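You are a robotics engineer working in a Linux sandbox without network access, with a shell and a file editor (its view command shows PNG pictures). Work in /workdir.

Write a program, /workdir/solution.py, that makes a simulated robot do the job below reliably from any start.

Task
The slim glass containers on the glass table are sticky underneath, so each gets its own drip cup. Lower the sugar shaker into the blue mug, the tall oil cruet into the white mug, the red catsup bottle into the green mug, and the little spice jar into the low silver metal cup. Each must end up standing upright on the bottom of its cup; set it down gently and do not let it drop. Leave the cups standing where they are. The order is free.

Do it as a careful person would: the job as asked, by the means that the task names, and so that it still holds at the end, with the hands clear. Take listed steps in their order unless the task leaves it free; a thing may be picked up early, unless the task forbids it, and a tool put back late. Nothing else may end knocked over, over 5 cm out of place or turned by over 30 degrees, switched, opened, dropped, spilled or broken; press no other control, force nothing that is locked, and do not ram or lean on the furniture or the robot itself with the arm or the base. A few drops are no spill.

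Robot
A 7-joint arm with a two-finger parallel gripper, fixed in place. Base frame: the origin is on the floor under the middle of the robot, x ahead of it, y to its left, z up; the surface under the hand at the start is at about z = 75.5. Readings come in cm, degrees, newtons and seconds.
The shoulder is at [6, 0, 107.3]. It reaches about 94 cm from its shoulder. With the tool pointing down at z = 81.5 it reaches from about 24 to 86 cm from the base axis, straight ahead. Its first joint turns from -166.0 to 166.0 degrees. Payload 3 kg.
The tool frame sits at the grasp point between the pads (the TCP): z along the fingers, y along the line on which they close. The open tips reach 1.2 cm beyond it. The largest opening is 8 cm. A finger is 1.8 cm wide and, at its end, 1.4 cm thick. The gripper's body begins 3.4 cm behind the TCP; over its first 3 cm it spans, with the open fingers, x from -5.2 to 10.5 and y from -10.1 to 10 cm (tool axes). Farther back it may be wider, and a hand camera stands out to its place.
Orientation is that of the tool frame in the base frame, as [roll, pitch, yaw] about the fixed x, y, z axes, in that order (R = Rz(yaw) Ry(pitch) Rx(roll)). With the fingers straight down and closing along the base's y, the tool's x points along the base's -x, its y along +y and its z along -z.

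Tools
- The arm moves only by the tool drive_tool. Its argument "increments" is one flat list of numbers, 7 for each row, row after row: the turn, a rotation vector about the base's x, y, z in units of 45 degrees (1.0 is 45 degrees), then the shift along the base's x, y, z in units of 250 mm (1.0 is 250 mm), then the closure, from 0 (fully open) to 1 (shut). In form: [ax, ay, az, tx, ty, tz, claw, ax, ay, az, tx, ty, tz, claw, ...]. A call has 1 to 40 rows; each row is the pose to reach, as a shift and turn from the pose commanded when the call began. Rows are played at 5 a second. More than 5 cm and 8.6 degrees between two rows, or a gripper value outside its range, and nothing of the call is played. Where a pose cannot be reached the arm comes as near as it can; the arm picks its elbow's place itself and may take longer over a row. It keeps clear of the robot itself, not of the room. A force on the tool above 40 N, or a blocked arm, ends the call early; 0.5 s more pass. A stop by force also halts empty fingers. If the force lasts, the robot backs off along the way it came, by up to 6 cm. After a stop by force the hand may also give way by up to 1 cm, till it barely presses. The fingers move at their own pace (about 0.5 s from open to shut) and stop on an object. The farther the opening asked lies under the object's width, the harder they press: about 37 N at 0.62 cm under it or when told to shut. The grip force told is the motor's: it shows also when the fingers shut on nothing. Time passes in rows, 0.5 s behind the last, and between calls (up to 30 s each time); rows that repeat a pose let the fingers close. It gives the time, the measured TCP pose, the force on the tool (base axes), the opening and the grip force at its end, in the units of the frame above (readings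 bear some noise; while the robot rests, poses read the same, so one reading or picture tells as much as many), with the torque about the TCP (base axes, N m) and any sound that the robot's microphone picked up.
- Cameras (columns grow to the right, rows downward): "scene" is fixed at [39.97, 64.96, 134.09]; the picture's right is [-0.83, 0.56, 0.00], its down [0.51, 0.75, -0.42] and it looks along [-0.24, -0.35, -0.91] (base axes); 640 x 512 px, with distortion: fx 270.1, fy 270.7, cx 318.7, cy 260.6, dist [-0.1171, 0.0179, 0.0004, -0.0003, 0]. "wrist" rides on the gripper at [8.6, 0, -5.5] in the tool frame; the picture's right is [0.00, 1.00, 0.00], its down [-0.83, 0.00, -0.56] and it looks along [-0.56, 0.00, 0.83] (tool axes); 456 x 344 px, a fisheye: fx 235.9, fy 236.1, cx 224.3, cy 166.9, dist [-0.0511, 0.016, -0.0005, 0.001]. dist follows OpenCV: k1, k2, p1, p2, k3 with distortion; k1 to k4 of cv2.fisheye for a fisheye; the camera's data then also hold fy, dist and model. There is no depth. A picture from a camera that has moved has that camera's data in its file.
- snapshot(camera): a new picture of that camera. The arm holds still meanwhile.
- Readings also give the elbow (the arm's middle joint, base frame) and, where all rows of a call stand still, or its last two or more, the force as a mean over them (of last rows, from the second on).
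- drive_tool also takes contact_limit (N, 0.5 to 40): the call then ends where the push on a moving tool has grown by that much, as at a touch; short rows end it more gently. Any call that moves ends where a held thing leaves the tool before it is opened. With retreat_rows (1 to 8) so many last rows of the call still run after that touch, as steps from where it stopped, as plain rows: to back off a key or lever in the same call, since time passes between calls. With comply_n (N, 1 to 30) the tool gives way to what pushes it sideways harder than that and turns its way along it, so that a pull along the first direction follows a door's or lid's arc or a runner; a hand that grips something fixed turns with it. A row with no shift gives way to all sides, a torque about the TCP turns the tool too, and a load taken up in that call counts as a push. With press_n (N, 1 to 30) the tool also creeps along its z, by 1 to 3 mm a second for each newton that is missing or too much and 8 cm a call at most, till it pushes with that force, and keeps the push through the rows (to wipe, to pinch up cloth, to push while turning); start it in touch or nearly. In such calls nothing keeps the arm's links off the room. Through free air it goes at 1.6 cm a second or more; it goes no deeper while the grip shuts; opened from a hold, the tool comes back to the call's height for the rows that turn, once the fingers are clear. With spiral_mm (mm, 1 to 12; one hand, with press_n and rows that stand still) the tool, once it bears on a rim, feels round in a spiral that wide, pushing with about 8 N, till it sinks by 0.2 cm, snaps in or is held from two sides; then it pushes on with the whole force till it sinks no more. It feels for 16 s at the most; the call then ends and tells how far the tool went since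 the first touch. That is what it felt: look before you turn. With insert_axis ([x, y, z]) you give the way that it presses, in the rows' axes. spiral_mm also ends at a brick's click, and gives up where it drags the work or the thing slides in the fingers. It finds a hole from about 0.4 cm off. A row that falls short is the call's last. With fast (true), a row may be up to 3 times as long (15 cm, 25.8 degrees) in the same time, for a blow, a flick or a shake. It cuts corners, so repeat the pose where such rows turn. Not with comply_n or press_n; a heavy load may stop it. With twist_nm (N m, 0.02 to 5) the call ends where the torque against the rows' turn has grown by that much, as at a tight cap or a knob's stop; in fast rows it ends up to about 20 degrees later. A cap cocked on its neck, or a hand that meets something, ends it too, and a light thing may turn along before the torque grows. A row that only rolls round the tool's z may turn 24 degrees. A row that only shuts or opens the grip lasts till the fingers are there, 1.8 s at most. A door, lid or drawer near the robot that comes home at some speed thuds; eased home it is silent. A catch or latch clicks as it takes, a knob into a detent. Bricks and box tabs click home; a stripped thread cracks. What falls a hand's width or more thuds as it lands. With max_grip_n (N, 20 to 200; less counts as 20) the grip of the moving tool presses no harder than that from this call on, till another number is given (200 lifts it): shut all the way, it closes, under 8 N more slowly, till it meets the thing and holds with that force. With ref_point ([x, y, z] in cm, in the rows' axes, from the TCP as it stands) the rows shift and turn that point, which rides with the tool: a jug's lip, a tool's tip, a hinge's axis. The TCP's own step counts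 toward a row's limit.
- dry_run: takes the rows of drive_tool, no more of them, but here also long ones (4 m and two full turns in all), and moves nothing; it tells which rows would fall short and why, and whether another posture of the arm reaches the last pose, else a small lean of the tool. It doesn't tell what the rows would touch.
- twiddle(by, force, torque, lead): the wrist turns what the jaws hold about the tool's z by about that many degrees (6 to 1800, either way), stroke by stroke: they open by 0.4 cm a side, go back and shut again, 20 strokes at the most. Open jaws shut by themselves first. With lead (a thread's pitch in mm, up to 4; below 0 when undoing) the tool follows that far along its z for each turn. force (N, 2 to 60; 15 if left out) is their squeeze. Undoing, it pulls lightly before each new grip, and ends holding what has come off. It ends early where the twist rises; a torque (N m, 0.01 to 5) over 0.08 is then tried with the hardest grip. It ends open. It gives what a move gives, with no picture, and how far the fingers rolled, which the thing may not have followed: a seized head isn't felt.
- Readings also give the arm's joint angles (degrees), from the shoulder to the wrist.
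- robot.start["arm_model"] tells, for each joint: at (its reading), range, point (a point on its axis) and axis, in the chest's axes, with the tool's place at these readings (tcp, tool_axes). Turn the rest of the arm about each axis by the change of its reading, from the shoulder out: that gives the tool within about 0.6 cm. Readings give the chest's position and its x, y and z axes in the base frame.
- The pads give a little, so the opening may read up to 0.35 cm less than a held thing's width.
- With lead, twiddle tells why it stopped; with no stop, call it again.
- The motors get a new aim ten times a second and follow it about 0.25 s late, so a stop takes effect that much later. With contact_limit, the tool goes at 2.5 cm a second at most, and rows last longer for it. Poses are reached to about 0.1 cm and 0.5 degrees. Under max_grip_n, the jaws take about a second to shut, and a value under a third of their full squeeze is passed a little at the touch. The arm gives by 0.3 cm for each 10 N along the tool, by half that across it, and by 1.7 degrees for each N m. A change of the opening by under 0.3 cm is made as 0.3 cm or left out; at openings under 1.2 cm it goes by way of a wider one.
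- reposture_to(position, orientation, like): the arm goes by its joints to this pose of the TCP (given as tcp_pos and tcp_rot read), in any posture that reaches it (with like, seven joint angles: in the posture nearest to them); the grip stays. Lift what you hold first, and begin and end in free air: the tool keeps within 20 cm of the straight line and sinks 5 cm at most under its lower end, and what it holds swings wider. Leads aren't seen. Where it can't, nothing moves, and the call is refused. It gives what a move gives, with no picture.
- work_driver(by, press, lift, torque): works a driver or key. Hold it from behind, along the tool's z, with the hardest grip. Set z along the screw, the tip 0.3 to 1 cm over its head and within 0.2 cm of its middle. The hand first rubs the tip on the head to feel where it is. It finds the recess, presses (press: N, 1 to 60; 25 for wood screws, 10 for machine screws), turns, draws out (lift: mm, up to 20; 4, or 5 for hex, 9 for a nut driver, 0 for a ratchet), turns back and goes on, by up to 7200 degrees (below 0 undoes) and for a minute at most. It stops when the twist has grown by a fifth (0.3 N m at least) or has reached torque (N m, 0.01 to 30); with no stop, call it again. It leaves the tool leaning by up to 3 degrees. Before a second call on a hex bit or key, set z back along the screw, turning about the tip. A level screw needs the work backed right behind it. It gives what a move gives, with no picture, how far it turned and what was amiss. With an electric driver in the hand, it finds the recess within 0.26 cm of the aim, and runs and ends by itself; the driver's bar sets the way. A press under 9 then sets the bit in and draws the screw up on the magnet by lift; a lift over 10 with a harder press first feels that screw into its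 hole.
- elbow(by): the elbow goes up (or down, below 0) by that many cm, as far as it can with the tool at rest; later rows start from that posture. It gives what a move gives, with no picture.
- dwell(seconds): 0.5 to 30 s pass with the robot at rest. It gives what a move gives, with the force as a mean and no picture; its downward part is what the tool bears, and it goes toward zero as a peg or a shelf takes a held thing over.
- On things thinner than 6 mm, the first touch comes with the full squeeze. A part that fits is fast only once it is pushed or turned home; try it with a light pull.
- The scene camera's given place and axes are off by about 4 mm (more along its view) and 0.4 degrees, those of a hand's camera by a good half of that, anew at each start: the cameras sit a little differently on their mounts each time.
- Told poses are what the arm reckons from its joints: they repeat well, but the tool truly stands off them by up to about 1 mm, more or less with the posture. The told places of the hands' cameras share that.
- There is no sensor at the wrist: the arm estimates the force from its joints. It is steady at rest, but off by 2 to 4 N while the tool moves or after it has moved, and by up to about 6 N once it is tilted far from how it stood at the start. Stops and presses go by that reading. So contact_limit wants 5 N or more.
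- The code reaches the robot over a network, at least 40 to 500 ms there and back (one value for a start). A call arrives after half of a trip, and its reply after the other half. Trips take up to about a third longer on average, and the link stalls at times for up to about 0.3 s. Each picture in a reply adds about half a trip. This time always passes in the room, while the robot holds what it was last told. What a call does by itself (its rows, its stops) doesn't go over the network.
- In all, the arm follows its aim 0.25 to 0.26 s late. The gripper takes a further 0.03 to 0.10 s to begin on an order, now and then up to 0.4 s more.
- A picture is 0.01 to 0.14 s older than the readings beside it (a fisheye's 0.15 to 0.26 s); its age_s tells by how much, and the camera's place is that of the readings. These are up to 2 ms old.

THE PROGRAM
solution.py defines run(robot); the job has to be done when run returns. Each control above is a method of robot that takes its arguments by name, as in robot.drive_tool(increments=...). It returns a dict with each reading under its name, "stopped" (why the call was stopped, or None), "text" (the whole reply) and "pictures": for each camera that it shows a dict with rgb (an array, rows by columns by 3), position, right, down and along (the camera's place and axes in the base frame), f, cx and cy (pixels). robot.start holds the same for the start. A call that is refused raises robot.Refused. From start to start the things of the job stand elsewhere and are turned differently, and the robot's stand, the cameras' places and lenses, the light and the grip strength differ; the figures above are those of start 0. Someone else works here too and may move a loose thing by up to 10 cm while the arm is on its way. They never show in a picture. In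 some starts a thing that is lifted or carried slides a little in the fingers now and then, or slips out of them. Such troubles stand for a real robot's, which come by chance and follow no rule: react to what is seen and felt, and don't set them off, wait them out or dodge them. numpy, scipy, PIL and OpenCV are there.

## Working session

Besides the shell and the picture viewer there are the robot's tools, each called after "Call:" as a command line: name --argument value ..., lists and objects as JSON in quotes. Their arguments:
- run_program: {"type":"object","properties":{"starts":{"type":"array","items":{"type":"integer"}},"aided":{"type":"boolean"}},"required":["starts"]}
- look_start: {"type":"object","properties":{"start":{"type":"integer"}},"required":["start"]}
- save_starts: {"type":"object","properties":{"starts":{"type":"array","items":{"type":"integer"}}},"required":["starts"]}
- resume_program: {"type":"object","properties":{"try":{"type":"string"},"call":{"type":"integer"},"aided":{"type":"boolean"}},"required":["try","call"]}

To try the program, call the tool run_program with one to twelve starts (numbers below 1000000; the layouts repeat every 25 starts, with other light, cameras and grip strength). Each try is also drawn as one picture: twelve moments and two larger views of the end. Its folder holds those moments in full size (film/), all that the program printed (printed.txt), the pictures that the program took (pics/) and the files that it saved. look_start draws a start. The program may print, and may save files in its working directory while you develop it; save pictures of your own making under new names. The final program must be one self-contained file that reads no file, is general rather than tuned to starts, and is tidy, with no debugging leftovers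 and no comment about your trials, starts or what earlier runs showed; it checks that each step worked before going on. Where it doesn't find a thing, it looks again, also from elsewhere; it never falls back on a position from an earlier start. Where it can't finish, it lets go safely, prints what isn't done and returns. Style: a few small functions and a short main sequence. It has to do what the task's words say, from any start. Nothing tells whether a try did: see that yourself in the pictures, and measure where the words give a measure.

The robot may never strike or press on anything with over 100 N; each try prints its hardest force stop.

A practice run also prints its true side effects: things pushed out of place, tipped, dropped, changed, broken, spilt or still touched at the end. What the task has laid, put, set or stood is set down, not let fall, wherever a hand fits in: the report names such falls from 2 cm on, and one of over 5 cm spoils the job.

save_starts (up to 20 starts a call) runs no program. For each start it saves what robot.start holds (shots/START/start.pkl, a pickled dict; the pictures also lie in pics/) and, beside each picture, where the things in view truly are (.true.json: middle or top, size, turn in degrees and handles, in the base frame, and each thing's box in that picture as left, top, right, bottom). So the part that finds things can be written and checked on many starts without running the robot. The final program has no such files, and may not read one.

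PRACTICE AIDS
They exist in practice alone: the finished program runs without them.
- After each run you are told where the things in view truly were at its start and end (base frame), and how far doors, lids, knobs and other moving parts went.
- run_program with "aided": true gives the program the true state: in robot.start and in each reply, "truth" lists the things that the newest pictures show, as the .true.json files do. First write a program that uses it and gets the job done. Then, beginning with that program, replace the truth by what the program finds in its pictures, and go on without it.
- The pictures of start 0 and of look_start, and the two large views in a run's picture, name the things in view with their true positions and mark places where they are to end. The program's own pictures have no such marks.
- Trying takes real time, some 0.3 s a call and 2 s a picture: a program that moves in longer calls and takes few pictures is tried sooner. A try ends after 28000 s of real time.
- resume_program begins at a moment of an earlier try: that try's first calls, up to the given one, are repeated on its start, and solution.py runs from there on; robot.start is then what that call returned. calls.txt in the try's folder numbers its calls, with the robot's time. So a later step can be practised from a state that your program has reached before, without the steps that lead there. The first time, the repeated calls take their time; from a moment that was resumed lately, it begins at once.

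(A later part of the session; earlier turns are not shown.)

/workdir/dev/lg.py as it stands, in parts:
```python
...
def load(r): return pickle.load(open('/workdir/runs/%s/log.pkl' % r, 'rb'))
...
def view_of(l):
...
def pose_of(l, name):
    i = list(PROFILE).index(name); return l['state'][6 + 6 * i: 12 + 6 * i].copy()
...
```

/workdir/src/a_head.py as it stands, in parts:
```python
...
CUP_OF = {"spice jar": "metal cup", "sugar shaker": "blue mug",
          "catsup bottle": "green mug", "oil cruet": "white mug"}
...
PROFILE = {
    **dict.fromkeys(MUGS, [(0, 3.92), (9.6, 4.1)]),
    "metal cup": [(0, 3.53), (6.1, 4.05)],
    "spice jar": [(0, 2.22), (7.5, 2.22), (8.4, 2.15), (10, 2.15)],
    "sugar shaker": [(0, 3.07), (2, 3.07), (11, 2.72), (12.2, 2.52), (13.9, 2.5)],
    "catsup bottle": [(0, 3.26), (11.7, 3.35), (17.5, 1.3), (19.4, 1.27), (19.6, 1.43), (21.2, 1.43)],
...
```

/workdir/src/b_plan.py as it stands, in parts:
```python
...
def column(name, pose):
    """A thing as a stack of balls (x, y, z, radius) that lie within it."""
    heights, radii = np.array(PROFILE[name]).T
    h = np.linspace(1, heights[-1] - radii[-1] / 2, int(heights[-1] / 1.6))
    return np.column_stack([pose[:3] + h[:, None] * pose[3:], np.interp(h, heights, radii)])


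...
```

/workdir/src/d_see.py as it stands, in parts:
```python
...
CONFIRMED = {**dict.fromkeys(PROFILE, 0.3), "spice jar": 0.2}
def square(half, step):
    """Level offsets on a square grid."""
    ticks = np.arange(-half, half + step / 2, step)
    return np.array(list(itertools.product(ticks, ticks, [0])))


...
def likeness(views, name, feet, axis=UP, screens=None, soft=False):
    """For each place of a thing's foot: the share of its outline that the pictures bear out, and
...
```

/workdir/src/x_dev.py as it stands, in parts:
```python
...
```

```bash
cd /workdir; cat src/x_dev.py src/x_evt.py; cat dev/lg.py dev/ov.py; ls runs/021_start102 runs/021_start102/* | head -40
```

```text
import pickle, builtins, time, traceback
DEV = True
np.set_printoptions(precision=2, suppress=True, linewidth=200)
_run, _snap, LOG, LINES, CTX = run, Scene.snap, [], [], {}
def print(*a): LINES.append('%6.1f ' % (CTX['scene'].arm.state['t'] if 'scene' in CTX else 0) + ' '.join(map(str, a)))
def snap(self):
    import sys
    CTX['scene'] = self; v = _snap(self); a = self.arm; f = sys._getframe(1); tag = []
    while f and f.f_code.co_name != 'run': tag.append(f.f_code.co_name); f = f.f_back
    LOG.append(dict(tag='/'.join(tag[::-1]), pic=v.picture, q=a.q, point=a.point, axes=a.axes, opening=a.state['opening'], held=self.held, state=self.state.copy(), cov=self.cov.copy(), t=a.state['t'], done=set(self.done), lost=set(self.lost), grip=CTX.get('grip'), truth=CTX.get('truth')))
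    return v
Scene.snap = snap
_grasp = Scene.grasp
def grasp(self, *a): CTX['grip'] = self.arm.point, self.arm.axes; print('DBG grip', a[0], self.arm.state['opening'], self.arm.state['finger_force']); _grasp(self, *a)
Scene.grasp = grasp
class Proxy:
    def __init__(s, r): s.r, s.start, s.Refused = r, r.start, r.Refused
    def __getattr__(s, k):
        def call(**a):
            out = getattr(s.r, k)(**a)
            if k == 'snapshot' and 'scene' in CTX: CTX['truth'] = out.get('truth')
            if out.get('stopped') and 'contact_limit' not in a: print('EVENT stopped', k, out['stopped'])
            if out.get('sound') or 'thud' in out['text']: print('EVENT sound', out['text'][-200:])
            return out
        return call
def run(robot):
    t0 = time.time()
    try:
        _run(HOOK(Proxy(robot)))
        s = CTX['scene']; print('places', {n[:5]: p[:5] for n, p in s.pose.items()}); done = set(s.done)
        if FINAL_SURVEY and not s.held:
            s.survey(); print('resurvey', s.done == done, s.lost)
    except Exception:
        print('CRASH', traceback.format_exc())
    pickle.dump(LOG, open('log.pkl', 'wb')); open('log.txt', 'w').write('\n'.join(LINES))
    builtins.print('\n'.join(l[:600] for l in LINES if any(k in l for k in ('Setback', 'CRASH', 'NOT', 'resurvey', 'EVENT'))), 'touches', sum('DBG touch' in l for l in LINES), 'wall %.0f' % (time.time() - t0))
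HOOK = lambda robot: robot
FINAL_SURVEY = True

import zlib
FINAL_SURVEY = False
def HOOK(robot):
    global take, deliver
    g = np.random.default_rng(zlib.crc32(robot.start['pictures']['wrist']['rgb'].tobytes()))
    plan = dict(zip(CUP_OF, g.permutation(['thing', 'cup', 'slip', 'swing', 'slide', 'other'])))
    _take, _deliver = take, deliver
    def nudge(scene, n, lo, hi):
        for _ in range(200):
            d = g.uniform(lo, hi) * turned(g.uniform(0, 360))[:2, 0]; p = scene.pose[n][:2] + d
            o = scene.obstacles(n)[1:]
            if (np.hypot(*(o[:, :2] - p).T) - o[:, 2]).min() > 3.5: break
        scene.pose[n][:2] = p; print('EVENT believe', n, 'off', d)
    _plan = plan_job
    def plan_job2(places, fixed, todo):
        out = _plan(places, fixed, todo); scene = CTX['scene']; name = out[0]; kind = plan.get(name)
        if kind in ('thing', 'cup', 'other'):
            n = name if kind == 'thing' else CUP_OF[name] if kind == 'cup' else min((k for k in places if k not in (name, CUP_OF[name]) and k not in scene.done and k not in [CUP_OF[d] for d in scene.done]), key=lambda k: np.hypot(*(places[k] - places[name])), default=name)
            nudge(scene, n, 1.5, 4 if kind == 'other' else 7); plan.pop(name)
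            if kind != 'other': places[n] = scene.pose[n][:2].copy(); out = _plan(places, np.vstack([fixed] + [cylinders(CUP_OF[k], places[CUP_OF[k]]) for k in ()]), todo)
        return out
    globals()['plan_job'] = plan_job2
    _g = Scene.grasp
    def grasp2(scene, name, *a):
        _g(scene, name, *a); kind = plan.get(name); arm = scene.arm; P = scene.pose[name]
        if kind == 'slip':
            plan.pop(name); print('EVENT slip', name); arm.line(arm.point + 0.8 * UP); arm.grip(OPENING[name])
            arm.line(arm.point + dict(spi=3.5, sug=4, cat=3.5, oil=0)[name[:3]] * UP - (name[:3] == 'oil') * 4 * arm.axes[:, 2]); arm.claw = 1
        if kind == 'swing':
            plan.pop(name); a = g.choice([-1, 1]) * g.uniform(1, 1.8); P[:3] += a * np.cross(arm.axes[:, 1], UP); print('EVENT foot off', name, a)
        if kind == 'slide':
            plan.pop(name); a = g.uniform(.5, 1.5); P[2] += a; print('EVENT slide', name, a)
    Scene.grasp = grasp2
    return robot
import sys, pickle, glob, numpy as np, cv2
exec(''.join(open('/workdir/src/%s.py' % n).read() for n in 'a_head b_plan c_arm d_see e_fit f_scene g_job'.split()))
np.set_printoptions(precision=2, suppress=True, linewidth=200)
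def load(r): return pickle.load(open('/workdir/runs/%s/log.pkl' % r, 'rb'))
def hand_at(l):
    b=BALLS[(BALLS[:,0]==7)&(BALLS[:,3]>-6)].copy(); f=b[:,3]>-3; b[f,2]-=np.sign(b[f,2])*(8-l['opening'])/2
    return np.c_[b[:,1:4]@l['axes'].T+l['point'],b[:,4]]
def view_of(l):
    v = View(l['pic'], hand_at(l)); v.correct(l['state'][:6]); return v
def pose_of(l, name):
    i = list(PROFILE).index(name); return l['state'][6 + 6 * i: 12 + 6 * i].copy()
def gam(im): return (255 * (im / 255.) ** 0.7).astype(np.uint8)
def draw(v, items, k=3, box=None):
    im = cv2.resize(gam(v.picture['rgb']), None, fx=k, fy=k, interpolation=cv2.INTER_CUBIC)
    for name, pose, col in items:
        p, s, sh = (x[0] for x in outline(name, v.eye, pose[None, :3], pose[3:], 60))
        for u in v.project(p[sh]): cv2.circle(im, tuple(np.round((u + .5) * k - .5).astype(int).tolist()), 1, col, -1)
    return im if box is None else im[box[1] * k:box[3] * k, box[0] * k:box[2] * k]
def sheet(tiles, cols):
    while len(tiles) % cols: tiles.append(tiles[0] * 0)
    cv2.imwrite('/workdir/dev/o.png', np.vstack([np.hstack(tiles[i:i + cols]) for i in range(0, len(tiles), cols)])[..., ::-1])
# overlay logged estimates (state AFTER the look = next log's state is unknown, so use state at snap) : ov.py RUN t0 t1 cols [names]
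import sys, pickle, numpy as np, cv2
src = ''.join(open('/workdir/src/%s.py' % n).read() for n in 'a_head b_plan c_arm d_see e_fit f_scene g_job'.split())
exec(src)
log = pickle.load(open('/workdir/runs/%s/log.pkl' % sys.argv[1], 'rb'))
t0, t1, cols = float(sys.argv[2]), float(sys.argv[3]), int(sys.argv[4])
tiles = []
for e in log:
    if t0 <= e['t'] <= t1:
        im = cv2.resize(e['pic']['rgb'], None, fx=1.5, fy=1.5, interpolation=cv2.INTER_CUBIC)
        cv2.putText(im, '%.0f %s' % (e['t'], e['tag']), (5, 20), 0, 0.6, (255, 255, 0), 2)
        tiles.append(im)
while len(tiles) % cols: tiles.append(tiles[0] * 0)
cv2.imwrite('/workdir/dev/o.png', np.vstack([np.hstack(tiles[i:i + cols]) for i in range(0, len(tiles), cols)])[..., ::-1])
runs/021_start102/calls.txt
runs/021_start102/film.png
runs/021_start102/log.pkl
runs/021_start102/log.txt
runs/021_start102/printed.txt
runs/021_start102/solution.py

runs/021_start102:
calls.txt
film
film.png
log.pkl
log.txt
pics
printed.txt
solution.py

runs/021_start102/film:
00_0s.png
01_35s.png
02_93s.png
03_141s.png
04_196s.png
05_274s.png
06_435s.png
07_608s.png
08_793s.png
09_929s.png
10_1090s.png
11_1249s.png

runs/021_start102/pics:
000_scene.json
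000_scene.png
000_wrist.json
000_wrist.png
007_wrist.json
007_wrist.png
011_wrist.json
011_wrist.png
```

```bash
cd /workdir; grep -v "DBG route\|DBG view\|DBG found" runs/021_start102/log.txt | cut -c1-220 | head -120
```

```text
  39.0 DBG chair 0.79
  39.0 DBG plan [('oil', 80, 3.2), ('sug', 15, 3.7), ('cat', 0, 4.0), ('spi', 15, 1.8)]
  39.0 EVENT believe green mug off [ 0.28 -1.96]
  77.7 DBG see oil cruet 0.68 600 [0.4 0.  0. ]
  81.3 DBG see oil cruet 0.74 702 
  86.7 DBG grip oil cruet 2.73 24.1
 103.3 DBG see white mug 0.73 232 [0.2 0.2 0. ]
 103.3 DBG see oil cruet 0.44 580 
 112.1 DBG see oil cruet 0.39 471 [-0.  -0.  -0.5]
 124.8 DBG touch True [ 0.    0.01  0.18  0.01 -0.   -0.  ] [-1.2, -1.0, -2.5] [0.15, 0.07, -0.23]
 126.2 DBG see oil cruet 0.33 473 
 133.0 DBG see white mug 0.74 287 
 133.0 DBG see oil cruet 0.56 468 [0.2 0.2 0. ]
 133.0 DBG stands [ 0.12  0.14  0.37  0.01 -0.   -0.  ]
 133.0 DBG plan [('sug', 15, 3.7), ('cat', 0, 4.0), ('spi', 15, 1.8)]
 152.1 DBG see sugar shaker 0.65 437 
 155.6 DBG see sugar shaker 0.68 609 
 161.0 DBG grip sugar shaker 5.25 23.5
 161.0 EVENT foot off sugar shaker -1.111226519696097
 167.4 DBG see blue mug 0.69 311 
 167.4 DBG see green mug 0.28 226 [-0.6  0.   0. ]
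 167.4 DBG see sugar shaker 0.15 659 [-0.  -0.   0.4]
 171.6 DBG see sugar shaker 0.28 658 [-0.  -0.   0.3]
 177.0 DBG touch True [ 0.14  0.01  9.53 -0.    0.   -0.  ] [1.6, -1.2, -0.8] [0.04, 0.17, 0.17]
 178.3 DBG see sugar shaker 0.25 661 [-0.   0.   0.3]
 184.6 DBG touch True [ 0.05 -0.02  9.56 -0.    0.   -0.  ] [0.1, -2.1, -0.5] [0.14, 0.08, 0.22]
 186.0 DBG see sugar shaker 0.28 697 [ 0.01 -0.01 -2.6 ]
 192.4 DBG touch True [-0.05 -0.02  9.08 -0.    0.   -0.  ] [0.5, -0.1, -0.2] [0.09, 0.26, 0.15]
 193.8 DBG see sugar shaker 0.33 656 [ 0.01 -0.   -2.6 ]
 202.9 DBG touch True [-0.05  0.02  6.76 -0.    0.   -0.  ] [-0.2, -1.7, -0.2] [0.17, 0.06, 0.15]
 204.2 DBG see sugar shaker 0.29 680 
 213.3 DBG touch True [-0.01 -0.06  6.77 -0.    0.   -0.  ] [-1.4, -1.2, -0.7] [-0.06, -0.04, 0.12]
 214.7 DBG see sugar shaker 0.24 663 
 230.6 DBG touch False [ 0.04  0.12 -1.45 -0.01 -0.   -0.  ] [-0.3, -0.4, -2.1] [0.03, -0.04, 0.21]
 231.9 DBG see sugar shaker 0.32 537 
 249.4 DBG touch False [ 0.04 -0.01 -1.52 -0.01 -0.   -0.  ] [0.7, -0.8, -1.8] [0.03, 0.09, 0.12]
 250.8 DBG see sugar shaker 0.33 525 
 268.2 DBG touch False [-0.08  0.02 -1.59 -0.01 -0.   -0.  ] [1.7, -1.4, -0.6] [0.08, 0.24, 0.28]
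 269.5 DBG see sugar shaker 0.30 532 
 273.6 Setback: the sugar shaker did not go into the blue mug.
 275.0 DBG see sugar shaker 0.32 686 
 279.9 DBG see sugar shaker 0.40 686 
 294.6 DBG touch False [-0.08 -0.07 -1.52 -0.    0.    0.  ] [0.9, -1.4, -2.0] [0.27, 0.1, 0.28]
 295.9 DBG see sugar shaker 0.43 689 
 299.9 Setback: the sugar shaker could not be put back there.
 301.2 DBG see sugar shaker 0.45 676 
 337.3 DBG see green mug 0.25 309 [-0.6  0.6  0. ]
 337.3 DBG see sugar shaker 0.34 670 
 352.1 DBG touch False [-0.01 -0.02 -1.54  0.   -0.01  0.  ] [0.5, -0.8, -1.4] [0.13, 0.13, 0.11]
 353.4 DBG see green mug 0.31 315 [-0.6  0.4  0. ]
 353.4 DBG see sugar shaker 0.33 661 [-0.   0.  -0.3]
 357.6 Setback: the sugar shaker could not be put back there.
 359.0 DBG see green mug 0.26 295 [-0.2  0.6  0. ]
 359.0 DBG see sugar shaker 0.36 658 
 398.2 DBG see green mug 0.18 355 [-0.4  0.4  0. ]
 398.2 DBG see sugar shaker 0.33 661 
 398.2 Setback: the green mug cannot be seen where expected.
 400.1 DBG see sugar shaker 0.32 661 
 419.5 DBG see sugar shaker 0.30 669 
 434.7 DBG touch False [-0.04  0.01 -1.57  0.   -0.    0.  ] [1.3, 0.2, -0.6] [-0.07, 0.19, 0.14]
 436.0 DBG see sugar shaker 0.37 674 
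 440.1 Setback: the sugar shaker could not be put back there.
 441.4 DBG see sugar shaker 0.36 682 [0.  0.  0.4]
 446.2 DBG see sugar shaker 0.35 673 [-0.01 -0.   -0.3 ]
 460.8 DBG touch False [-0.   -0.01 -1.44 -0.    0.    0.  ] [0.1, 0.2, -2.6] [0.01, 0.05, 0.15]
 462.2 DBG see sugar shaker 0.36 675 
 466.2 Setback: the sugar shaker could not be put back there.
 467.7 DBG see sugar shaker 0.34 678 
 473.2 DBG see sugar shaker 0.34 678 [0.01 0.   0.4 ]
 488.1 DBG touch False [-0.1   0.04 -1.54  0.    0.    0.  ] [0.0, -0.3, -2.2] [0.06, 0.06, 0.02]
 489.5 DBG see sugar shaker 0.44 677 
 493.5 Setback: the sugar shaker could not be put back there.
 494.8 DBG see sugar shaker 0.45 678 
 499.7 DBG see sugar shaker 0.41 681 [0.01 0.   0.3 ]
 514.1 DBG touch False [ 0.    0.01 -1.48  0.    0.01  0.  ] [0.8, 0.4, 0.5] [-0.09, 0.21, 0.07]
 515.5 DBG see sugar shaker 0.38 680 
 519.5 Setback: the sugar shaker could not be put back there.
 520.8 DBG see sugar shaker 0.38 691 
 525.7 DBG see sugar shaker 0.37 681 
 540.6 DBG touch False [ 0.05 -0.02 -1.56  0.   -0.    0.  ] [2.0, -0.9, -3.6] [0.1, 0.23, 0.24]
 542.0 DBG see sugar shaker 0.39 674 
 545.9 Setback: the sugar shaker could not be put back there.
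 547.3 DBG see sugar shaker 0.46 676 [ 0.  -0.   0.3]
 552.1 DBG see sugar shaker 0.38 678 
 566.7 DBG touch False [-0.03  0.03 -1.5  -0.    0.    0.  ] [2.3, 0.0, -0.9] [0.01, 0.3, 0.19]
 568.0 DBG see sugar shaker 0.42 678 [-0.   0.   0.3]
 572.1 Setback: the sugar shaker could not be put back there.
 573.5 DBG see sugar shaker 0.45 679 
 578.6 DBG see sugar shaker 0.34 680 [0.01 0.   0.3 ]
 593.5 DBG touch False [-0.03 -0.02 -1.56  0.01  0.    0.  ] [1.0, -2.6, -0.6] [0.26, 0.15, 0.24]
 594.9 DBG see sugar shaker 0.41 678 
 599.0 Setback: the sugar shaker could not be put back there.
 600.3 DBG see sugar shaker 0.44 677 
 631.4 DBG see sugar shaker 0.39 679 
 646.4 DBG touch False [ 0.04  0.03 -1.46 -0.    0.    0.  ] [-0.8, -1.9, -0.9] [0.17, -0.08, 0.17]
 647.7 DBG see sugar shaker 0.42 689 [-0.   0.   0.4]
 651.7 Setback: the sugar shaker could not be put back there.
 653.1 DBG see sugar shaker 0.40 694 
 657.4 DBG see sugar shaker 0.35 678 
 672.0 DBG touch False [ 0.07  0.   -1.52 -0.   -0.    0.  ] [0.0, 0.3, -0.2] [-0.03, -0.1, 0.06]
 673.4 DBG see sugar shaker 0.37 679 
 677.5 Setback: the sugar shaker could not be put back there.
 678.8 DBG see sugar shaker 0.39 680 
 698.0 DBG see sugar shaker 0.40 691 [-0.01  0.    0.4 ]
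 712.3 DBG touch False [-0.02  0.09 -1.56 -0.   -0.    0.  ] [0.5, -0.9, -2.8] [0.15, 0.09, 0.08]
 713.6 DBG see sugar shaker 0.40 685 
 717.8 Setback: the sugar shaker could not be put back there.
 719.1 DBG see sugar shaker 0.39 684 
 725.0 DBG see sugar shaker 0.38 681 
 739.6 DBG touch False [ 0.08 -0.01 -1.51 -0.02  0.    0.  ] [2.0, -1.3, -2.1] [0.13, 0.22, 0.2]
 740.9 DBG see sugar shaker 0.37 676 
 745.1 Setback: the sugar shaker could not be put back there.
 746.4 DBG see sugar shaker 0.37 680 
 751.6 DBG see sugar shaker 0.33 680 
 766.1 DBG touch False [-0.01  0.09 -1.55 -0.    0.    0.  ] [1.5, -1.3, -2.3] [0.17, 0.21, 0.17]
 767.5 DBG see sugar shaker 0.36 679 
 771.4 Setback: the sugar shaker could not be put back there.
 772.7 DBG see sugar shaker 0.41 673 [-0.   0.   0.3]
 778.2 DBG see sugar shaker 0.40 676 
 792.5 DBG touch False [ 0.06 -0.08 -1.5  -0.    0.    0.  ] [0.0, -0.2, 0.0] [0.05, -0.02, 0.13]
```

```bash
cd /workdir; grep -v "DBG route\|DBG view" runs/021_start122/log.txt | cut -c1-220 | sed -n 1,150p
```

```text
  37.9 DBG chair 0.71
  37.9 DBG found white mug [37.6 49.6] 0.79
  37.9 DBG found sugar shaker [44.4 30.8] 0.65
  37.9 DBG found oil cruet [56.  38.2] 0.44
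  37.9 DBG found green mug [26.  64.8] 0.42
  37.9 DBG found blue mug [52.4 54.2] 0.42
  37.9 DBG found metal cup [44.8 75.4] 0.40
  37.9 DBG found catsup bottle [20. 48.] 0.36
  37.9 DBG found spice jar [12.8 59.4] 0.25
  37.9 DBG plan [('cat', 45, 3.9), ('spi', 45, 2.5), ('sug', 15, 3.5), ('oil', 80, 4.0)]
  68.0 DBG see catsup bottle 0.62 270 
  71.0 DBG see catsup bottle 0.55 234 
  76.4 DBG grip catsup bottle 2.79 21.3
  76.4 EVENT slide catsup bottle 1.0151436135100353
  87.9 DBG see green mug 0.68 232 
  87.9 DBG see catsup bottle 0.43 196 [-0.  -0.   0.4]
  91.9 DBG see catsup bottle 0.48 208 [-0.01 -0.   -1.7 ]
 103.1 DBG touch True [ 0.14  0.08  0.79 -0.   -0.   -0.  ] [-3.8, 0.6, -5.7] [0.18, 0.07, 0.08]
 104.4 DBG see catsup bottle 0.52 208 
 109.8 DBG tap -16 [-0.03 -0.02  0.68]
 115.4 DBG see green mug 0.68 217 
 115.4 DBG see catsup bottle 0.53 209 
 115.4 DBG stands [ 0.13  0.07  0.73  0.   -0.01 -0.  ]
 115.4 DBG plan [('sug', 15, 3.5), ('spi', 30, 2.3), ('oil', 80, 4.0)]
 115.4 EVENT believe blue mug off [6.12 2.55]
 115.4 DBG plan [('sug', 30, 2.9), ('spi', 30, 2.3), ('oil', 80, 4.0)]
 130.3 DBG see blue mug -0.04 249 [ 0.4 -0.4  0. ]
 130.3 DBG see sugar shaker 0.61 220 
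 133.1 Setback: the blue mug cannot be seen where expected.
 167.6 DBG found white mug [37.8 49.6] 0.75
 167.6 DBG found sugar shaker [44.4 30.8] 0.64
 167.6 DBG found oil cruet [56.2 38.2] 0.46
 167.6 DBG found blue mug [52.4 54.2] 0.43
 167.6 DBG found metal cup [44.8 75.6] 0.38
 167.6 DBG found green mug [26.  64.8] 0.33
 167.6 DBG found spice jar [12.8 59.4] 0.27
 167.6 DBG found catsup bottle [26.  64.8] 0.21
 167.6 DBG in cup catsup bottle 0.42
 167.6 DBG plan [('sug', 0, 3.1), ('spi', 45, 2.6), ('oil', 80, 4.0)]
 200.1 DBG see sugar shaker 0.67 527 
 203.1 DBG see sugar shaker 0.65 696 
 208.3 DBG grip sugar shaker 5.3 21.2
 224.8 DBG see blue mug 0.70 270 
 224.8 DBG see sugar shaker 0.50 713 
 228.7 DBG see sugar shaker 0.52 719 
 240.8 DBG touch True [ 0.01  0.06  0.57  0.01 -0.   -0.  ] [-0.9, -1.0, -0.6] [0.12, -0.02, 0.04]
 242.1 DBG see sugar shaker 0.39 483 
 248.6 DBG see blue mug 0.62 330 
 248.6 DBG see sugar shaker 0.47 412 
 248.6 DBG stands [-0.07  0.06  0.57  0.01 -0.   -0.  ]
 248.6 DBG plan [('spi', 30, 1.9), ('oil', 80, 4.0)]
 260.6 DBG see spice jar 0.31 189 
 263.6 DBG see spice jar 0.52 383 
 268.6 DBG grip spice jar 4.31 21.0
 268.6 EVENT slip spice jar
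 273.8 Setback: the spice jar did not come up.
 308.8 DBG found white mug [37.6 49.6] 0.77
 308.8 DBG found oil cruet [56.  38.2] 0.45
 308.8 DBG found metal cup [44.8 75.4] 0.39
 308.8 DBG found blue mug [52.4 54.2] 0.38
 308.8 DBG found green mug [26.  64.6] 0.34
 308.8 DBG found spice jar [13.  59.6] 0.24
 308.8 DBG found sugar shaker [52.8 54.8] 0.24
 308.8 DBG found catsup bottle [26.2 64.8] 0.21
 308.8 DBG in cup spice jar 0.09
 308.8 DBG in cup sugar shaker 0.42
 308.8 DBG in cup catsup bottle 0.42
 308.8 DBG plan [('spi', 30, 2.1), ('oil', 80, 4.0)]
 337.8 DBG see spice jar 0.35 189 
 340.9 DBG see spice jar 0.32 383 
 345.6 DBG grip spice jar 4.25 21.1
 376.2 DBG see metal cup 0.75 257 [-0.2 -0.2  0. ]
 376.2 DBG see spice jar 0.65 461 
 380.8 DBG see spice jar 0.56 456 
 391.2 DBG touch True [ 0.06  0.02  0.26  0.01 -0.   -0.  ] [-0.9, -1.5, 2.1] [0.14, -0.06, 0.13]
 392.4 DBG see spice jar 0.60 349 
 398.8 DBG see metal cup 0.68 282 
 398.8 DBG see spice jar 0.58 188 
 398.8 DBG stands [ 0.01  0.03  0.45  0.   -0.   -0.  ]
 398.8 DBG plan [('oil', 80, 4.0)]
 410.7 DBG see oil cruet 0.46 589 [-0.2  0.2  0. ]
 413.8 DBG see oil cruet 0.63 690 
 419.0 DBG grip oil cruet 2.73 20.8
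 419.0 EVENT foot off oil cruet -1.5102280180183292
 425.1 DBG see white mug 0.70 235 
 425.1 DBG see oil cruet 0.27 657 
 429.8 DBG see oil cruet 0.40 680 
 435.1 DBG touch True [-0.08  0.04  9.41  0.   -0.   -0.  ] [-2.3, 0.7, -1.8] [0.0, -0.13, 0.01]
 436.3 DBG see oil cruet 0.28 612 
 442.1 DBG touch True [-0.04  0.05  9.39  0.   -0.   -0.  ] [-1.3, 0.4, -2.1] [-0.04, -0.12, 0.21]
 443.3 DBG see oil cruet 0.32 701 [ 0.  -0.   0.4]
 448.5 DBG touch True [-0.   -0.    9.88  0.   -0.   -0.  ] [-2.7, 0.6, -2.1] [-0.1, -0.16, -0.02]
 449.7 DBG see oil cruet 0.35 715 
 455.0 DBG touch True [-0.05 -0.01  9.94  0.   -0.   -0.  ] [-1.0, 0.3, -2.6] [-0.08, 0.05, 0.1]
 456.3 DBG see oil cruet 0.31 704 
 461.4 DBG touch True [ 0.01 -0.05  9.98  0.   -0.   -0.  ] [-1.7, 0.0, -1.2] [-0.1, -0.2, 0.12]
 462.6 DBG see oil cruet 0.35 666 [-0.   0.  -0.4]
 468.0 DBG touch True [-0.04  0.02  9.56  0.   -0.   -0.  ] [-3.1, 0.7, -0.9] [-0.25, -0.15, -0.04]
 469.2 DBG see oil cruet 0.40 645 
 474.8 DBG touch True [ 0.03  0.02  9.51  0.   -0.01 -0.  ] [-2.7, 1.1, 0.1] [-0.25, -0.16, -0.01]
 476.0 DBG see oil cruet 0.43 681 
 481.7 DBG touch True [ 0.03 -0.    9.48  0.01 -0.01 -0.  ] [-0.4, 0.0, -1.1] [-0.13, -0.09, 0.1]
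 482.9 DBG see oil cruet 0.40 656 
 484.5 Setback: the oil cruet did not go into the white mug.
 485.7 DBG see oil cruet 0.42 635 
 490.3 DBG see oil cruet 0.40 642 
 502.9 DBG touch True [-0.01 -0.03 -0.02  0.01 -0.01 -0.  ] [-3.6, 0.0, -0.8] [-0.02, -0.05, -0.18]
 504.2 DBG see oil cruet 0.42 629 
 508.2 DBG plan [('oil', 80, 4.0)]
 512.7 DBG see oil cruet 0.30 592 [-0.6  0.2  0. ]
 515.7 DBG see oil cruet 0.39 693 [ 0.4 -0.2  0. ]
 524.4 Setback: the fingers did not close on the oil cruet.
 562.4 DBG found white mug [37.6 49.6] 0.75
 562.4 DBG found green mug [26.  64.8] 0.38
 562.4 DBG found blue mug [52.2 54.2] 0.36
 562.4 DBG found oil cruet [56.4 34. ] 0.35
 562.4 DBG found metal cup [44.  75.2] 0.32
 562.4 DBG found sugar shaker [53.  54.8] 0.25
 562.4 DBG found catsup bottle [26.  64.8] 0.22
 562.4 DBG found spice jar [44.4 74.4] 0.10
 562.4 DBG in cup spice jar 0.32
 562.4 DBG in cup sugar shaker 0.46
 562.4 DBG in cup catsup bottle 0.43
 562.4 DBG in cup oil cruet 0.15
 562.4 DBG plan [('oil', 80, 4.0)]
 591.2 DBG see oil cruet 0.45 589 
 594.3 DBG see oil cruet 0.41 692 
 599.3 DBG grip oil cruet 2.67 21.2
 607.0 EVENT sound 8, 5.31, 139.49]
joints allow a turn about the tool's z of: [160.0, -160.0]
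chest position: [-0.02, 0.0, 107.31]
chest axes: [[1.0, 0.0, 0.0], [0.0, 1.0, 0.0], [0.0, 0.0, 1.0]]
heard: thud, thud, thud
 613.5 DBG see white mug 0.65 229 
 613.5 DBG see oil cruet 0.25 548 
 618.4 DBG see oil cruet 0.10 474 [ 0.   0.  -0.4]
 630.0 DBG touch True [-0.04 -0.01  0.6  -0.   -0.01 -0.  ] [-3.9, 0.6, -4.1] [0.4, 0.01, -0.25]
 631.2 DBG see oil cruet 0.10 533 
 637.7 DBG see white mug 0.76 285 
 637.7 DBG see oil cruet 0.23 491 
 637.7 Setback: the oil cruet cannot be seen where expected.
 677.1 DBG found white mug [37.8 49.6] 0.70
 677.1 DBG found blue mug [52.4 54.2] 0.38
 677.1 DBG found green mug [26.  64.8] 0.35
 677.1 DBG found metal cup [45.  75.4] 0.30
 677.1 DBG found sugar shaker [52.8 54.8] 0.24
 677.1 DBG found catsup bottle [26. 65.] 0.22
 677.1 DBG found oil cruet [37.2 48.8] 0.20
 677.1 DBG found spice jar [44.2 74.2] 0.10
 677.1 DBG in cup spice jar 0.29
```

```bash
cd /workdir; python dev/ov.py 021_start122 485 620 4; sed -n '/^ *\(50[0-9]\|51[0-9]\|52[0-9]\)\./p' runs/021_start122/calls.txt | head -5; grep -n "" runs/021_start122/calls.txt | awk 'NR>=290 && NR<=300' | cut -c1-200
```

```text
290:290 511.4 s drive_tool
291:291 512.7 s dwell
292:292 512.9 s snapshot
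293:293 514.5 s drive_tool
294:294 515.7 s dwell
295:295 516.0 s snapshot
296:296 518.9 s drive_tool
297:297 520.9 s drive_tool
298:298 522.7 s drive_tool
299:299 524.4 s drive_tool
300:300 525.8 s drive_tool
```

View /workdir/dev/o.png

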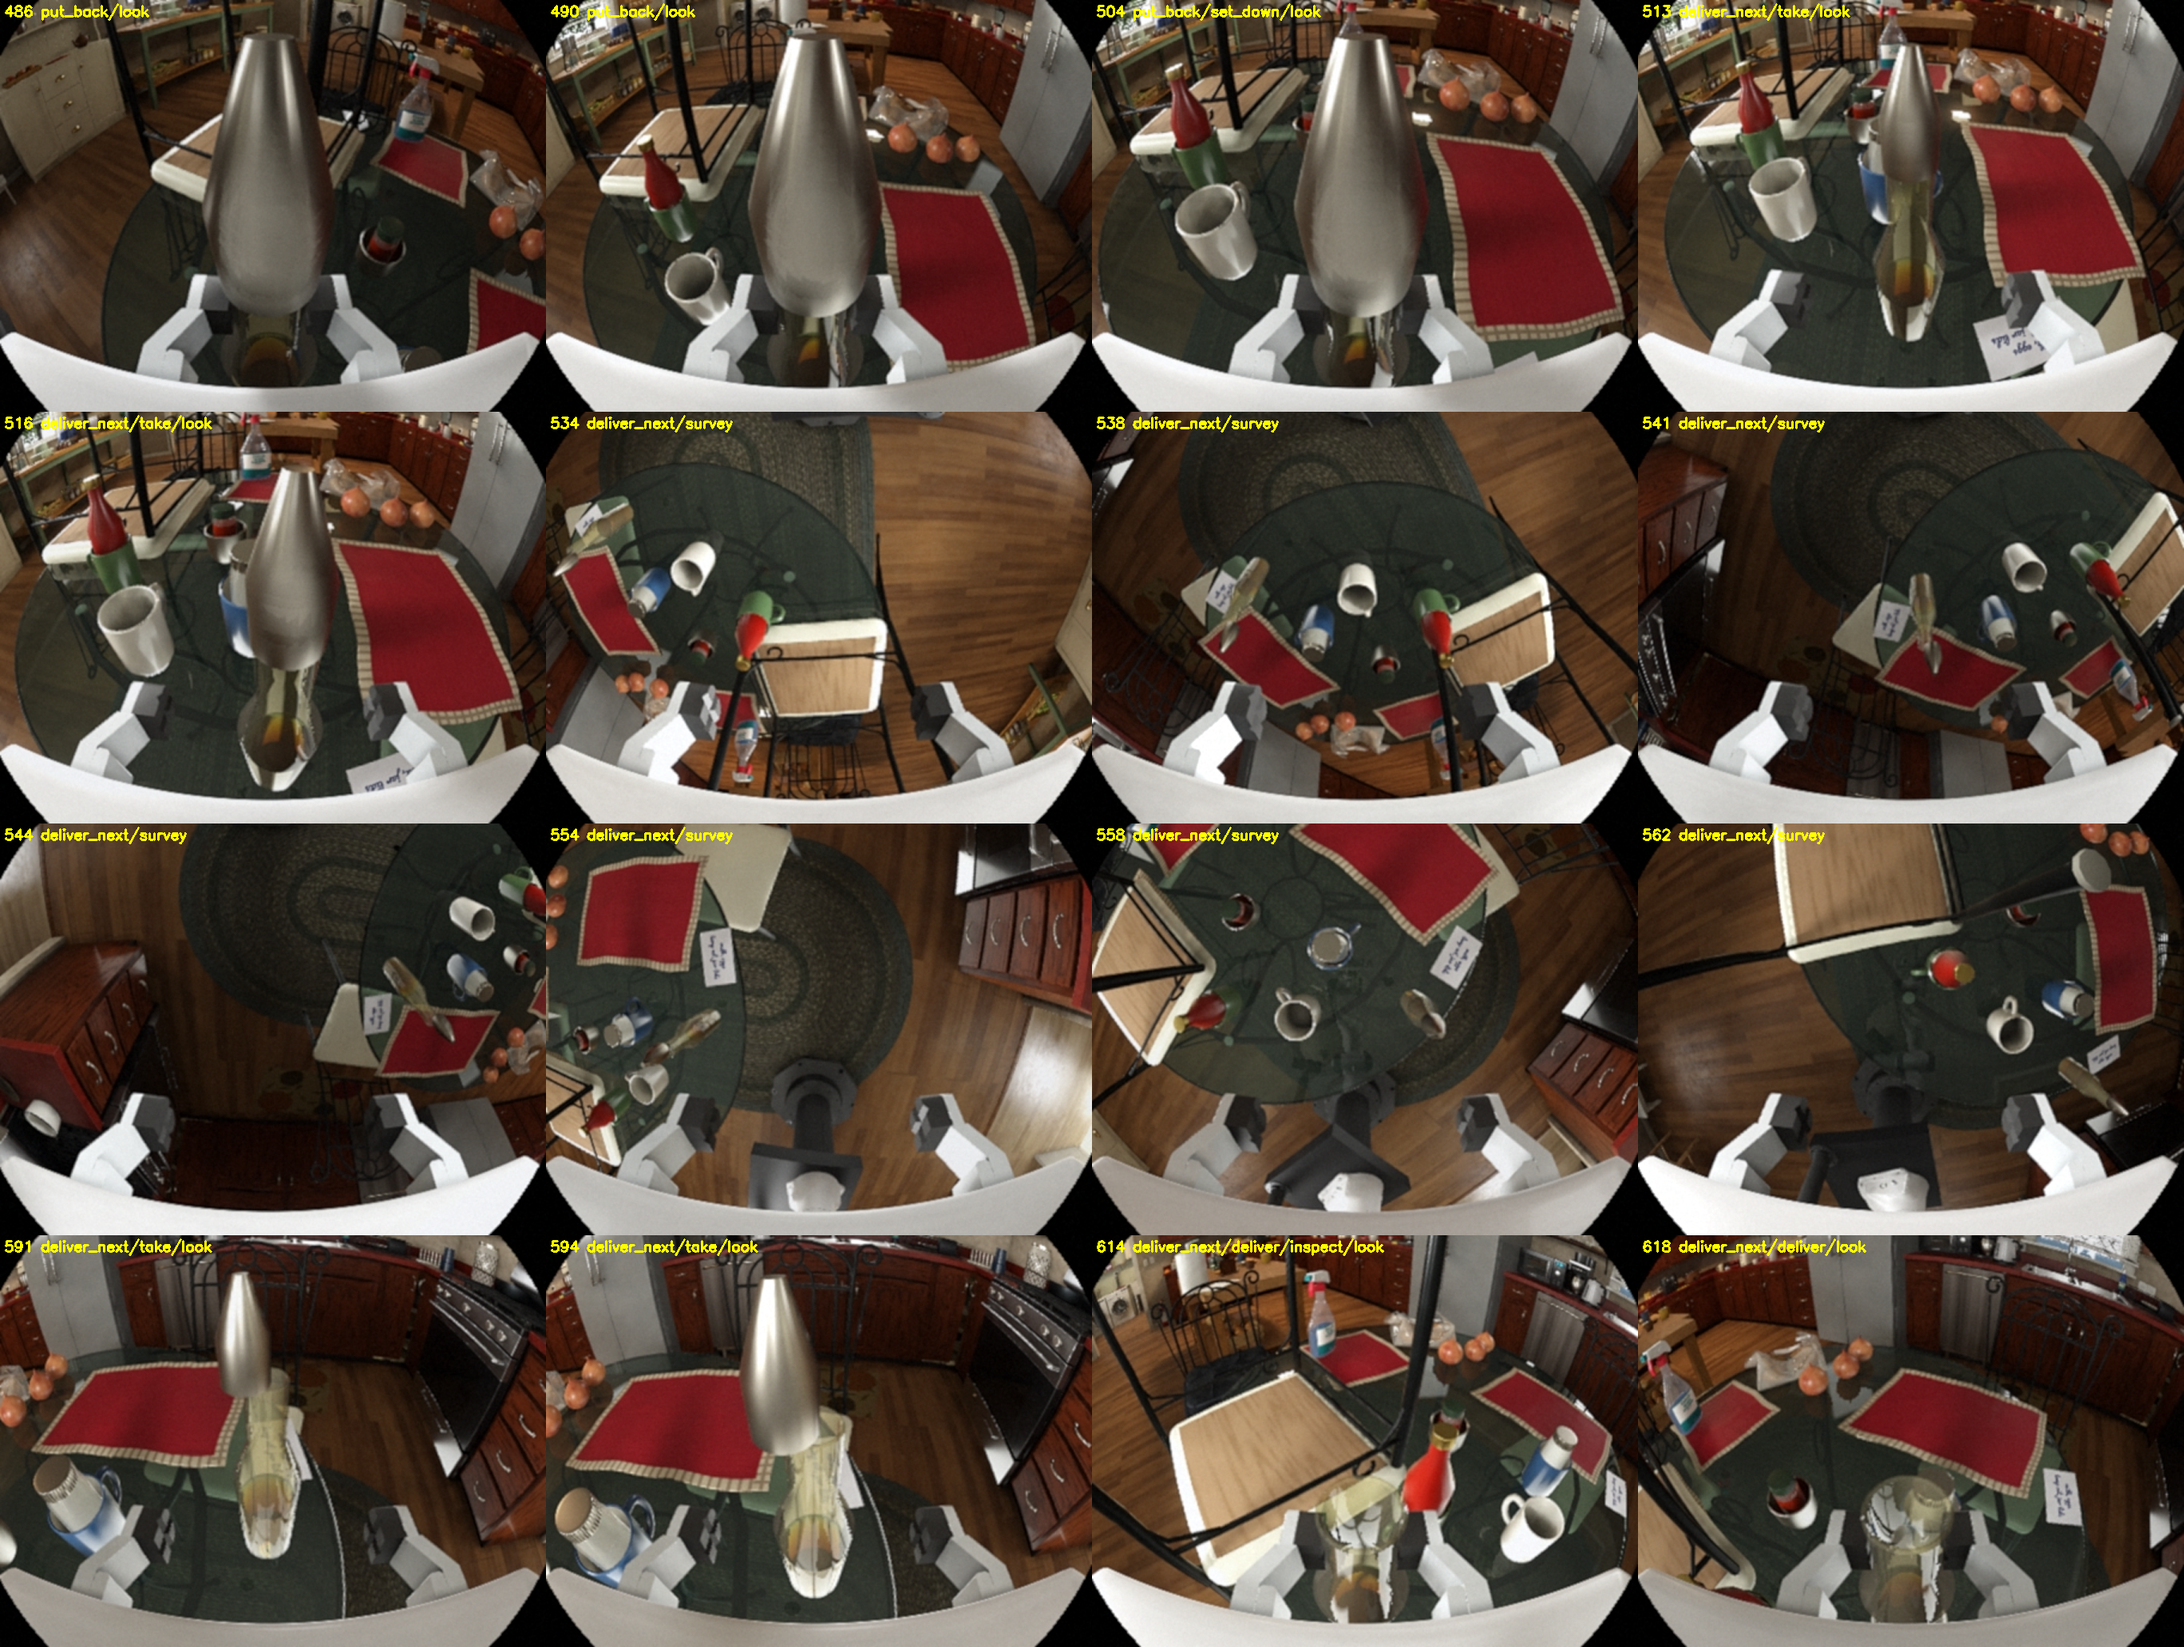

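```bash
cd /workdir; cat dev/rp.py; cat > dev/wide.py <<'EOF'
# how often is a displaced belief wrongly confirmed?  local search vs wide search
import sys; sys.path.insert(0,'dev')
from lg import *
import os, collections
runs = sorted(glob.glob('runs/019_*'))+sorted(glob.glob('runs/020_*'))
g=np.random.default_rng(1)
res=collections.defaultdict(list)
W=square(3.6,0.3)
for r in runs:
    L=load(os.path.basename(r))
    for i,l in enumerate(L[:-1]):
        tag=l['tag']
        if 'take/look' in tag or ('inspect/look' in tag and l['held']):
            nxt=L[i+1]
            if 'take' in tag:
                name=next(x['held'] for x in L[i:] if x['held'])
                if 'take' not in nxt['tag']: kind='take2'
                else: kind='take1'
                P=pose_of(nxt if kind=='take1' else l,name)
            else:
                name=CUP_OF[l['held']]; kind='cup'; P=pose_of(nxt,name)
            v=view_of(dict(l,state=nxt['state']))
            scr=np.vstack([column(n,pose_of(l,n) if n!=l['held'] else pose_of(l,n)) for n in PROFILE if n!=name and n!=l['held']])
            G=square(7,0.2); S,_=likeness([v],name,P[:3]+G,P[3:],scr); S=S.reshape(71,71)
            d=np.hypot(*G.T[:2]).reshape(71,71)
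            own=S[d<0.65].max(); far=S[(d>1)&(d<5)].max()
            # displaced beliefs
            loc=cv2.dilate(S.astype(np.float32),np.ones((7,7)))
            m=(d>1.3)&(d<4)
            res[kind,name].append((own,far,(loc[m]>CONFIRMED[name]).mean(), d[(loc>CONFIRMED[name])].max()))
for k in sorted(res):
    a=np.array(res[k]); print(k,len(a),'own min %.2f  far max %.2f  min(own-far) %.2f  wrongly confirmed %.2f  farthest %.1f'%(a[:,0].min(),a[:,1].max(),(a[:,0]-a[:,1]).min(),a[:,2].mean(),a[:,3].max()))
EOF
time python dev/wide.py
```

```text
exec(open('/workdir/dev/lg.py').read())
class FA:
    def __init__(s, l): s.set(l); s.state['pictures'] = {'wrist': l['pic']}
    def set(s, l): s.point, s.axes, s.state = l['point'], l['axes'], {'opening': l['opening']}
def replay(r, hook=None, only=None, say=print):
    L = load(r); arm = FA(L[0]); sc = Scene(arm); out = []
    for i, l in enumerate(L):
        if 'survey' in l['tag']: continue
        if 'survey' in L[i - 1]['tag']:
            sc.state[:] = l['state']; sc.cov = l['cov'].copy(); sc.lost = set(l['lost']); sc.done = set(l['done']); sc.held = None
        nxt = next((k['held'] for k in L[i:] if k['held']), None)
        if l['held'] and not sc.held:
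            n = l['held']; prev = L[i - 1]
            if l.get('grip'): arm.point, arm.axes = l['grip']
            else: arm.point, arm.axes = prev['point'] + 5 * prev['axes'][:, 2], prev['axes']
            sc.grasp(n, 0, None)
        wanted = ()
        if 'take' in l['tag']: wanted = (nxt,) if nxt else ()
        if sc.held and not l['held']:
            n = sc.held; sc.release(); sc.doubt(n, np.diag([0.1, 0.1, 0.2, 0.02, 0.02, 0]))
            if 'inspect' in l['tag']: wanted = (CUP_OF[n], n)
        elif 'inspect' in l['tag'] and sc.held: wanted = (CUP_OF[sc.held],)
        arm.set(l); sc.holds()
        def snap():
            v = View(l['pic'], hand_at(l)); v.correct(sc.state[:6]); return v
        sc.snap = snap; who = sc.held or (wanted[-1] if wanted else None)
        if who is None: continue
        if hook: hook(sc, l, i)
        before = sc.pose[who].copy()
        try: sc.look(*wanted)
        except Setback as e: say('  ', e); sc.lost = set()
        if len(wanted) == 2: sc.done.add(who)
        if only is None or only in who: say('%5.0f %-14s %-22s' % (l['t'], who, l['tag'][-22:]), (sc.pose[who] - before)[:5], sc.pose[who][:5])
        out.append((l, who, before, sc.pose[who].copy(), sc.pose[CUP_OF[who]].copy()))
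    return out
if __name__ == '__main__':
    for r in sys.argv[2:]: print(r); replay(r, only=sys.argv[1])Traceback (most recent call last):
  File "/workdir/dev/wide.py", line 10, in <module>
    L=load(os.path.basename(r))
  File "/workdir/dev/lg.py", line 4, in load
    def load(r): return pickle.load(open('/workdir/runs/%s/log.pkl' % r, 'rb'))
                                    ~~~~^^^^^^^^^^^^^^^^^^^^^^^^^^^^^^^^^^^^^^
FileNotFoundError: [Errno 2] No such file or directory: '/workdir/runs/020_start345613/log.pkl'

real	0m55.589s
user	0m41.820s
sys	0m14.243s
```

```bash
cd /workdir; grep -v "DBG route\|DBG found" runs/021_start103/log.txt | cut -c1-200 | sed -n 1,90p; grep -h "DBG tap\|touch True" runs/021_start107/log.txt; for r in runs/021_*; do echo $r $(grep "DBG tap" $r/log.txt | awk '{printf "%s:%s ", $4, $NF}'); done
```

```text
  33.4 DBG chair 0.71
  33.4 DBG plan [('cat', 45, 4.0), ('oil', 80, 3.7), ('spi', 30, 2.2), ('sug', 0, 3.9)]
  33.4 EVENT believe spice jar off [-1.49  1.94]
  65.1 DBG see catsup bottle 0.58 273 
  67.7 DBG see catsup bottle 0.50 237 
  72.5 DBG grip catsup bottle 2.79 25.3
  74.6 DBG view seen 1.00 room 2.8 far 10 dist 38
  79.4 DBG see green mug 0.63 231 
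  79.4 DBG see catsup bottle 0.52 204 
  83.0 DBG see catsup bottle 0.42 205 
  93.1 DBG touch True [ 0.04  0.05  0.84 -0.    0.   -0.  ] [-1.6, -1.0, -7.6] [0.06, -0.12, -0.11]
  94.2 DBG see catsup bottle 0.43 201 
  99.0 DBG tap -16 [0.01 0.01 0.77]
 102.9 DBG tap -12 [0.02 0.   0.84]
 106.9 DBG tap -8 [ 0.01 -0.    0.87]
 110.9 DBG tap -4 [0.01 0.02 0.9 ]
 115.0 DBG tap 4 [0.   0.02 0.82]
 119.0 DBG tap 8 [-0.01  0.    0.75]
 123.4 DBG tap 12 [-0.01 -0.02  0.47]
 126.7 DBG view seen 1.00 room 7.1 far 0 dist 29
 129.0 DBG see green mug 0.68 220 
 129.0 DBG see spice jar -0.01 241 [-0.2 -0.4  0. ]
 129.0 DBG see catsup bottle 0.54 212 
 129.0 Setback: the spice jar cannot be seen where expected.
 159.8 DBG in cup catsup bottle 0.46
 159.8 DBG plan [('oil', 80, 3.2), ('spi', 30, 2.2), ('sug', 0, 3.9)]
 194.8 DBG see oil cruet 0.62 599 
 197.6 DBG see oil cruet 0.57 704 
 202.4 DBG grip oil cruet 2.77 25.1
 202.4 EVENT slide oil cruet 1.4791026500718618
 204.4 DBG view seen 1.00 room 7.0 far 32 dist 47
 209.2 DBG see white mug 0.07 5 [0.  0.6 0. ]
 209.2 DBG see oil cruet 0.64 574 [ 0.01 -0.01 -1.5 ]
 209.2 Setback: the white mug cannot be seen where expected.
 210.7 DBG see oil cruet 0.65 574 
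 215.7 DBG see oil cruet 0.68 589 
 227.4 DBG touch True [ 0.02 -0.01  0.01  0.    0.   -0.  ] [-5.0, 0.4, -3.1] [-0.18, -0.15, -0.48]
 228.5 DBG see oil cruet 0.65 588 
 266.4 DBG in cup catsup bottle 0.46
 266.4 DBG in cup oil cruet 0.21
 266.4 DBG plan [('oil', 80, 3.8), ('spi', 30, 2.2), ('sug', 0, 3.9)]
 300.3 DBG see oil cruet 0.67 600 
 303.0 DBG see oil cruet 0.62 703 
 307.5 DBG grip oil cruet 2.74 25.4
 309.7 DBG view seen 0.83 room 3.9 far 20 dist 39
 313.8 DBG see white mug 0.00 0 
 313.8 DBG see oil cruet 0.62 572 
 313.8 Setback: the white mug cannot be seen where expected.
 315.2 DBG see oil cruet 0.68 573 
 319.1 DBG see oil cruet 0.62 573 
 330.9 DBG touch True [ 0.05  0.01  0.04  0.    0.   -0.  ] [-5.4, -0.4, -2.3] [0.03, -0.04, -0.52]
 332.1 DBG see oil cruet 0.68 586 
 371.2 DBG in cup catsup bottle 0.46
 371.2 DBG in cup oil cruet 0.21
 371.2 DBG plan [('oil', 80, 3.7), ('spi', 30, 2.2), ('sug', 0, 3.9)]
 405.3 DBG see oil cruet 0.62 600 
 408.0 DBG see oil cruet 0.62 703 
 412.8 DBG grip oil cruet 2.69 24.8
 414.8 DBG view seen 1.00 room 2.4 far 21 dist 45
 427.0 DBG see white mug 0.73 232 
 427.0 DBG see oil cruet 0.53 577 
 436.0 DBG see oil cruet 0.49 574 
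 447.0 DBG touch True [-0.03  0.02  0.63  0.01 -0.   -0.  ] [-4.1, 0.2, -3.3] [0.02, -0.16, -0.36]
 448.1 DBG see oil cruet 0.54 581 
 451.8 DBG view seen 1.00 room 5.6 far 0 dist 26
 453.9 DBG see white mug 0.75 288 
 453.9 DBG see oil cruet 0.49 499 
 453.9 DBG stands [-0.03  0.05  0.62  0.   -0.   -0.  ]
 453.9 DBG plan [('spi', 30, 2.2), ('sug', 0, 3.9)]
 453.9 EVENT believe spice jar off [-3.2   3.43]
 453.9 DBG plan [('spi', 30, 2.2), ('sug', 0, 3.9)]
 471.8 DBG see spice jar 0.12 274 [-0.4  0.4  0. ]
 474.2 Setback: the spice jar cannot be seen where expected.
 505.8 DBG in cup catsup bottle 0.44
 505.8 DBG in cup oil cruet 0.49
 505.8 DBG plan [('spi', 30, 2.2), ('sug', 0, 3.9)]
 535.1 DBG see spice jar 0.43 273 
 538.0 DBG see spice jar 0.48 387 
 542.6 DBG grip spice jar 4.45 24.7
 544.2 DBG view seen 1.00 room 3.6 far 22 dist 25
 560.3 DBG see metal cup 0.75 241 
 560.3 DBG see spice jar 0.75 473 
 564.6 DBG see spice jar 0.66 470 
 574.7 DBG touch True [-0.    0.04  0.31 -0.    0.   -0.  ] [-2.8, -1.2, 1.0] [-0.08, -0.04, 0.06]
 575.9 DBG see spice jar 0.59 362 
 579.2 DBG view seen 1.00 room 3.8 far 0 dist 21
 581.3 DBG see metal cup 0.71 285 
 581.3 DBG see spice jar 0.69 192 
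 581.3 DBG stands [-0.03  0.02  0.48 -0.    0.   -0.  ]
 581.3 DBG plan [('sug', 0, 3.9)]
 175.0 DBG touch True [ 0.04 -0.    0.59  0.    0.   -0.  ] [0.4, -0.8, -4.7] [0.17, 0.1, 0.25]
 228.6 DBG touch True [-0.03  0.    0.56 -0.    0.   -0.  ] [1.1, -0.2, -2.9] [0.26, 0.21, -0.03]
 346.6 DBG touch True [ 0.03 -0.07  0.88  0.    0.   -0.  ] [1.5, -0.9, -5.4] [0.09, 0.07, 0.12]
 354.0 DBG tap -16 [-0.01  0.02  0.67]
 417.8 DBG touch True [-0.02  0.04 -0.81 -0.01  0.    0.  ] [0.9, -1.2, 1.3] [0.14, 0.03, 0.1]
runs/021_start101 -16:]
runs/021_start102
runs/021_start103 -16:0.77] -12:0.84] -8:0.87] -4:] 4:0.82] 8:0.75] 12:0.47]
runs/021_start107 -16:0.67]
runs/021_start108 -16:0.59]
runs/021_start109 -16:0.52]
runs/021_start110 -16:] -12:0.94] -8:0.92] -4:0.86] 4:0.49]
runs/021_start111 -16:0.97] -12:1.08] -8:1.13] -4:1.16] 4:1.12] 8:1.04] 12:0.93] 16:0.74]
runs/021_start115 -16:0.92] -12:0.83] -8:0.63]
runs/021_start118 -16:] -12:0.51]
runs/021_start119 -20:0.93] -16:0.95] -12:0.97] -8:0.93] -4:0.84] 4:0.55]
runs/021_start122 -16:0.68]
```

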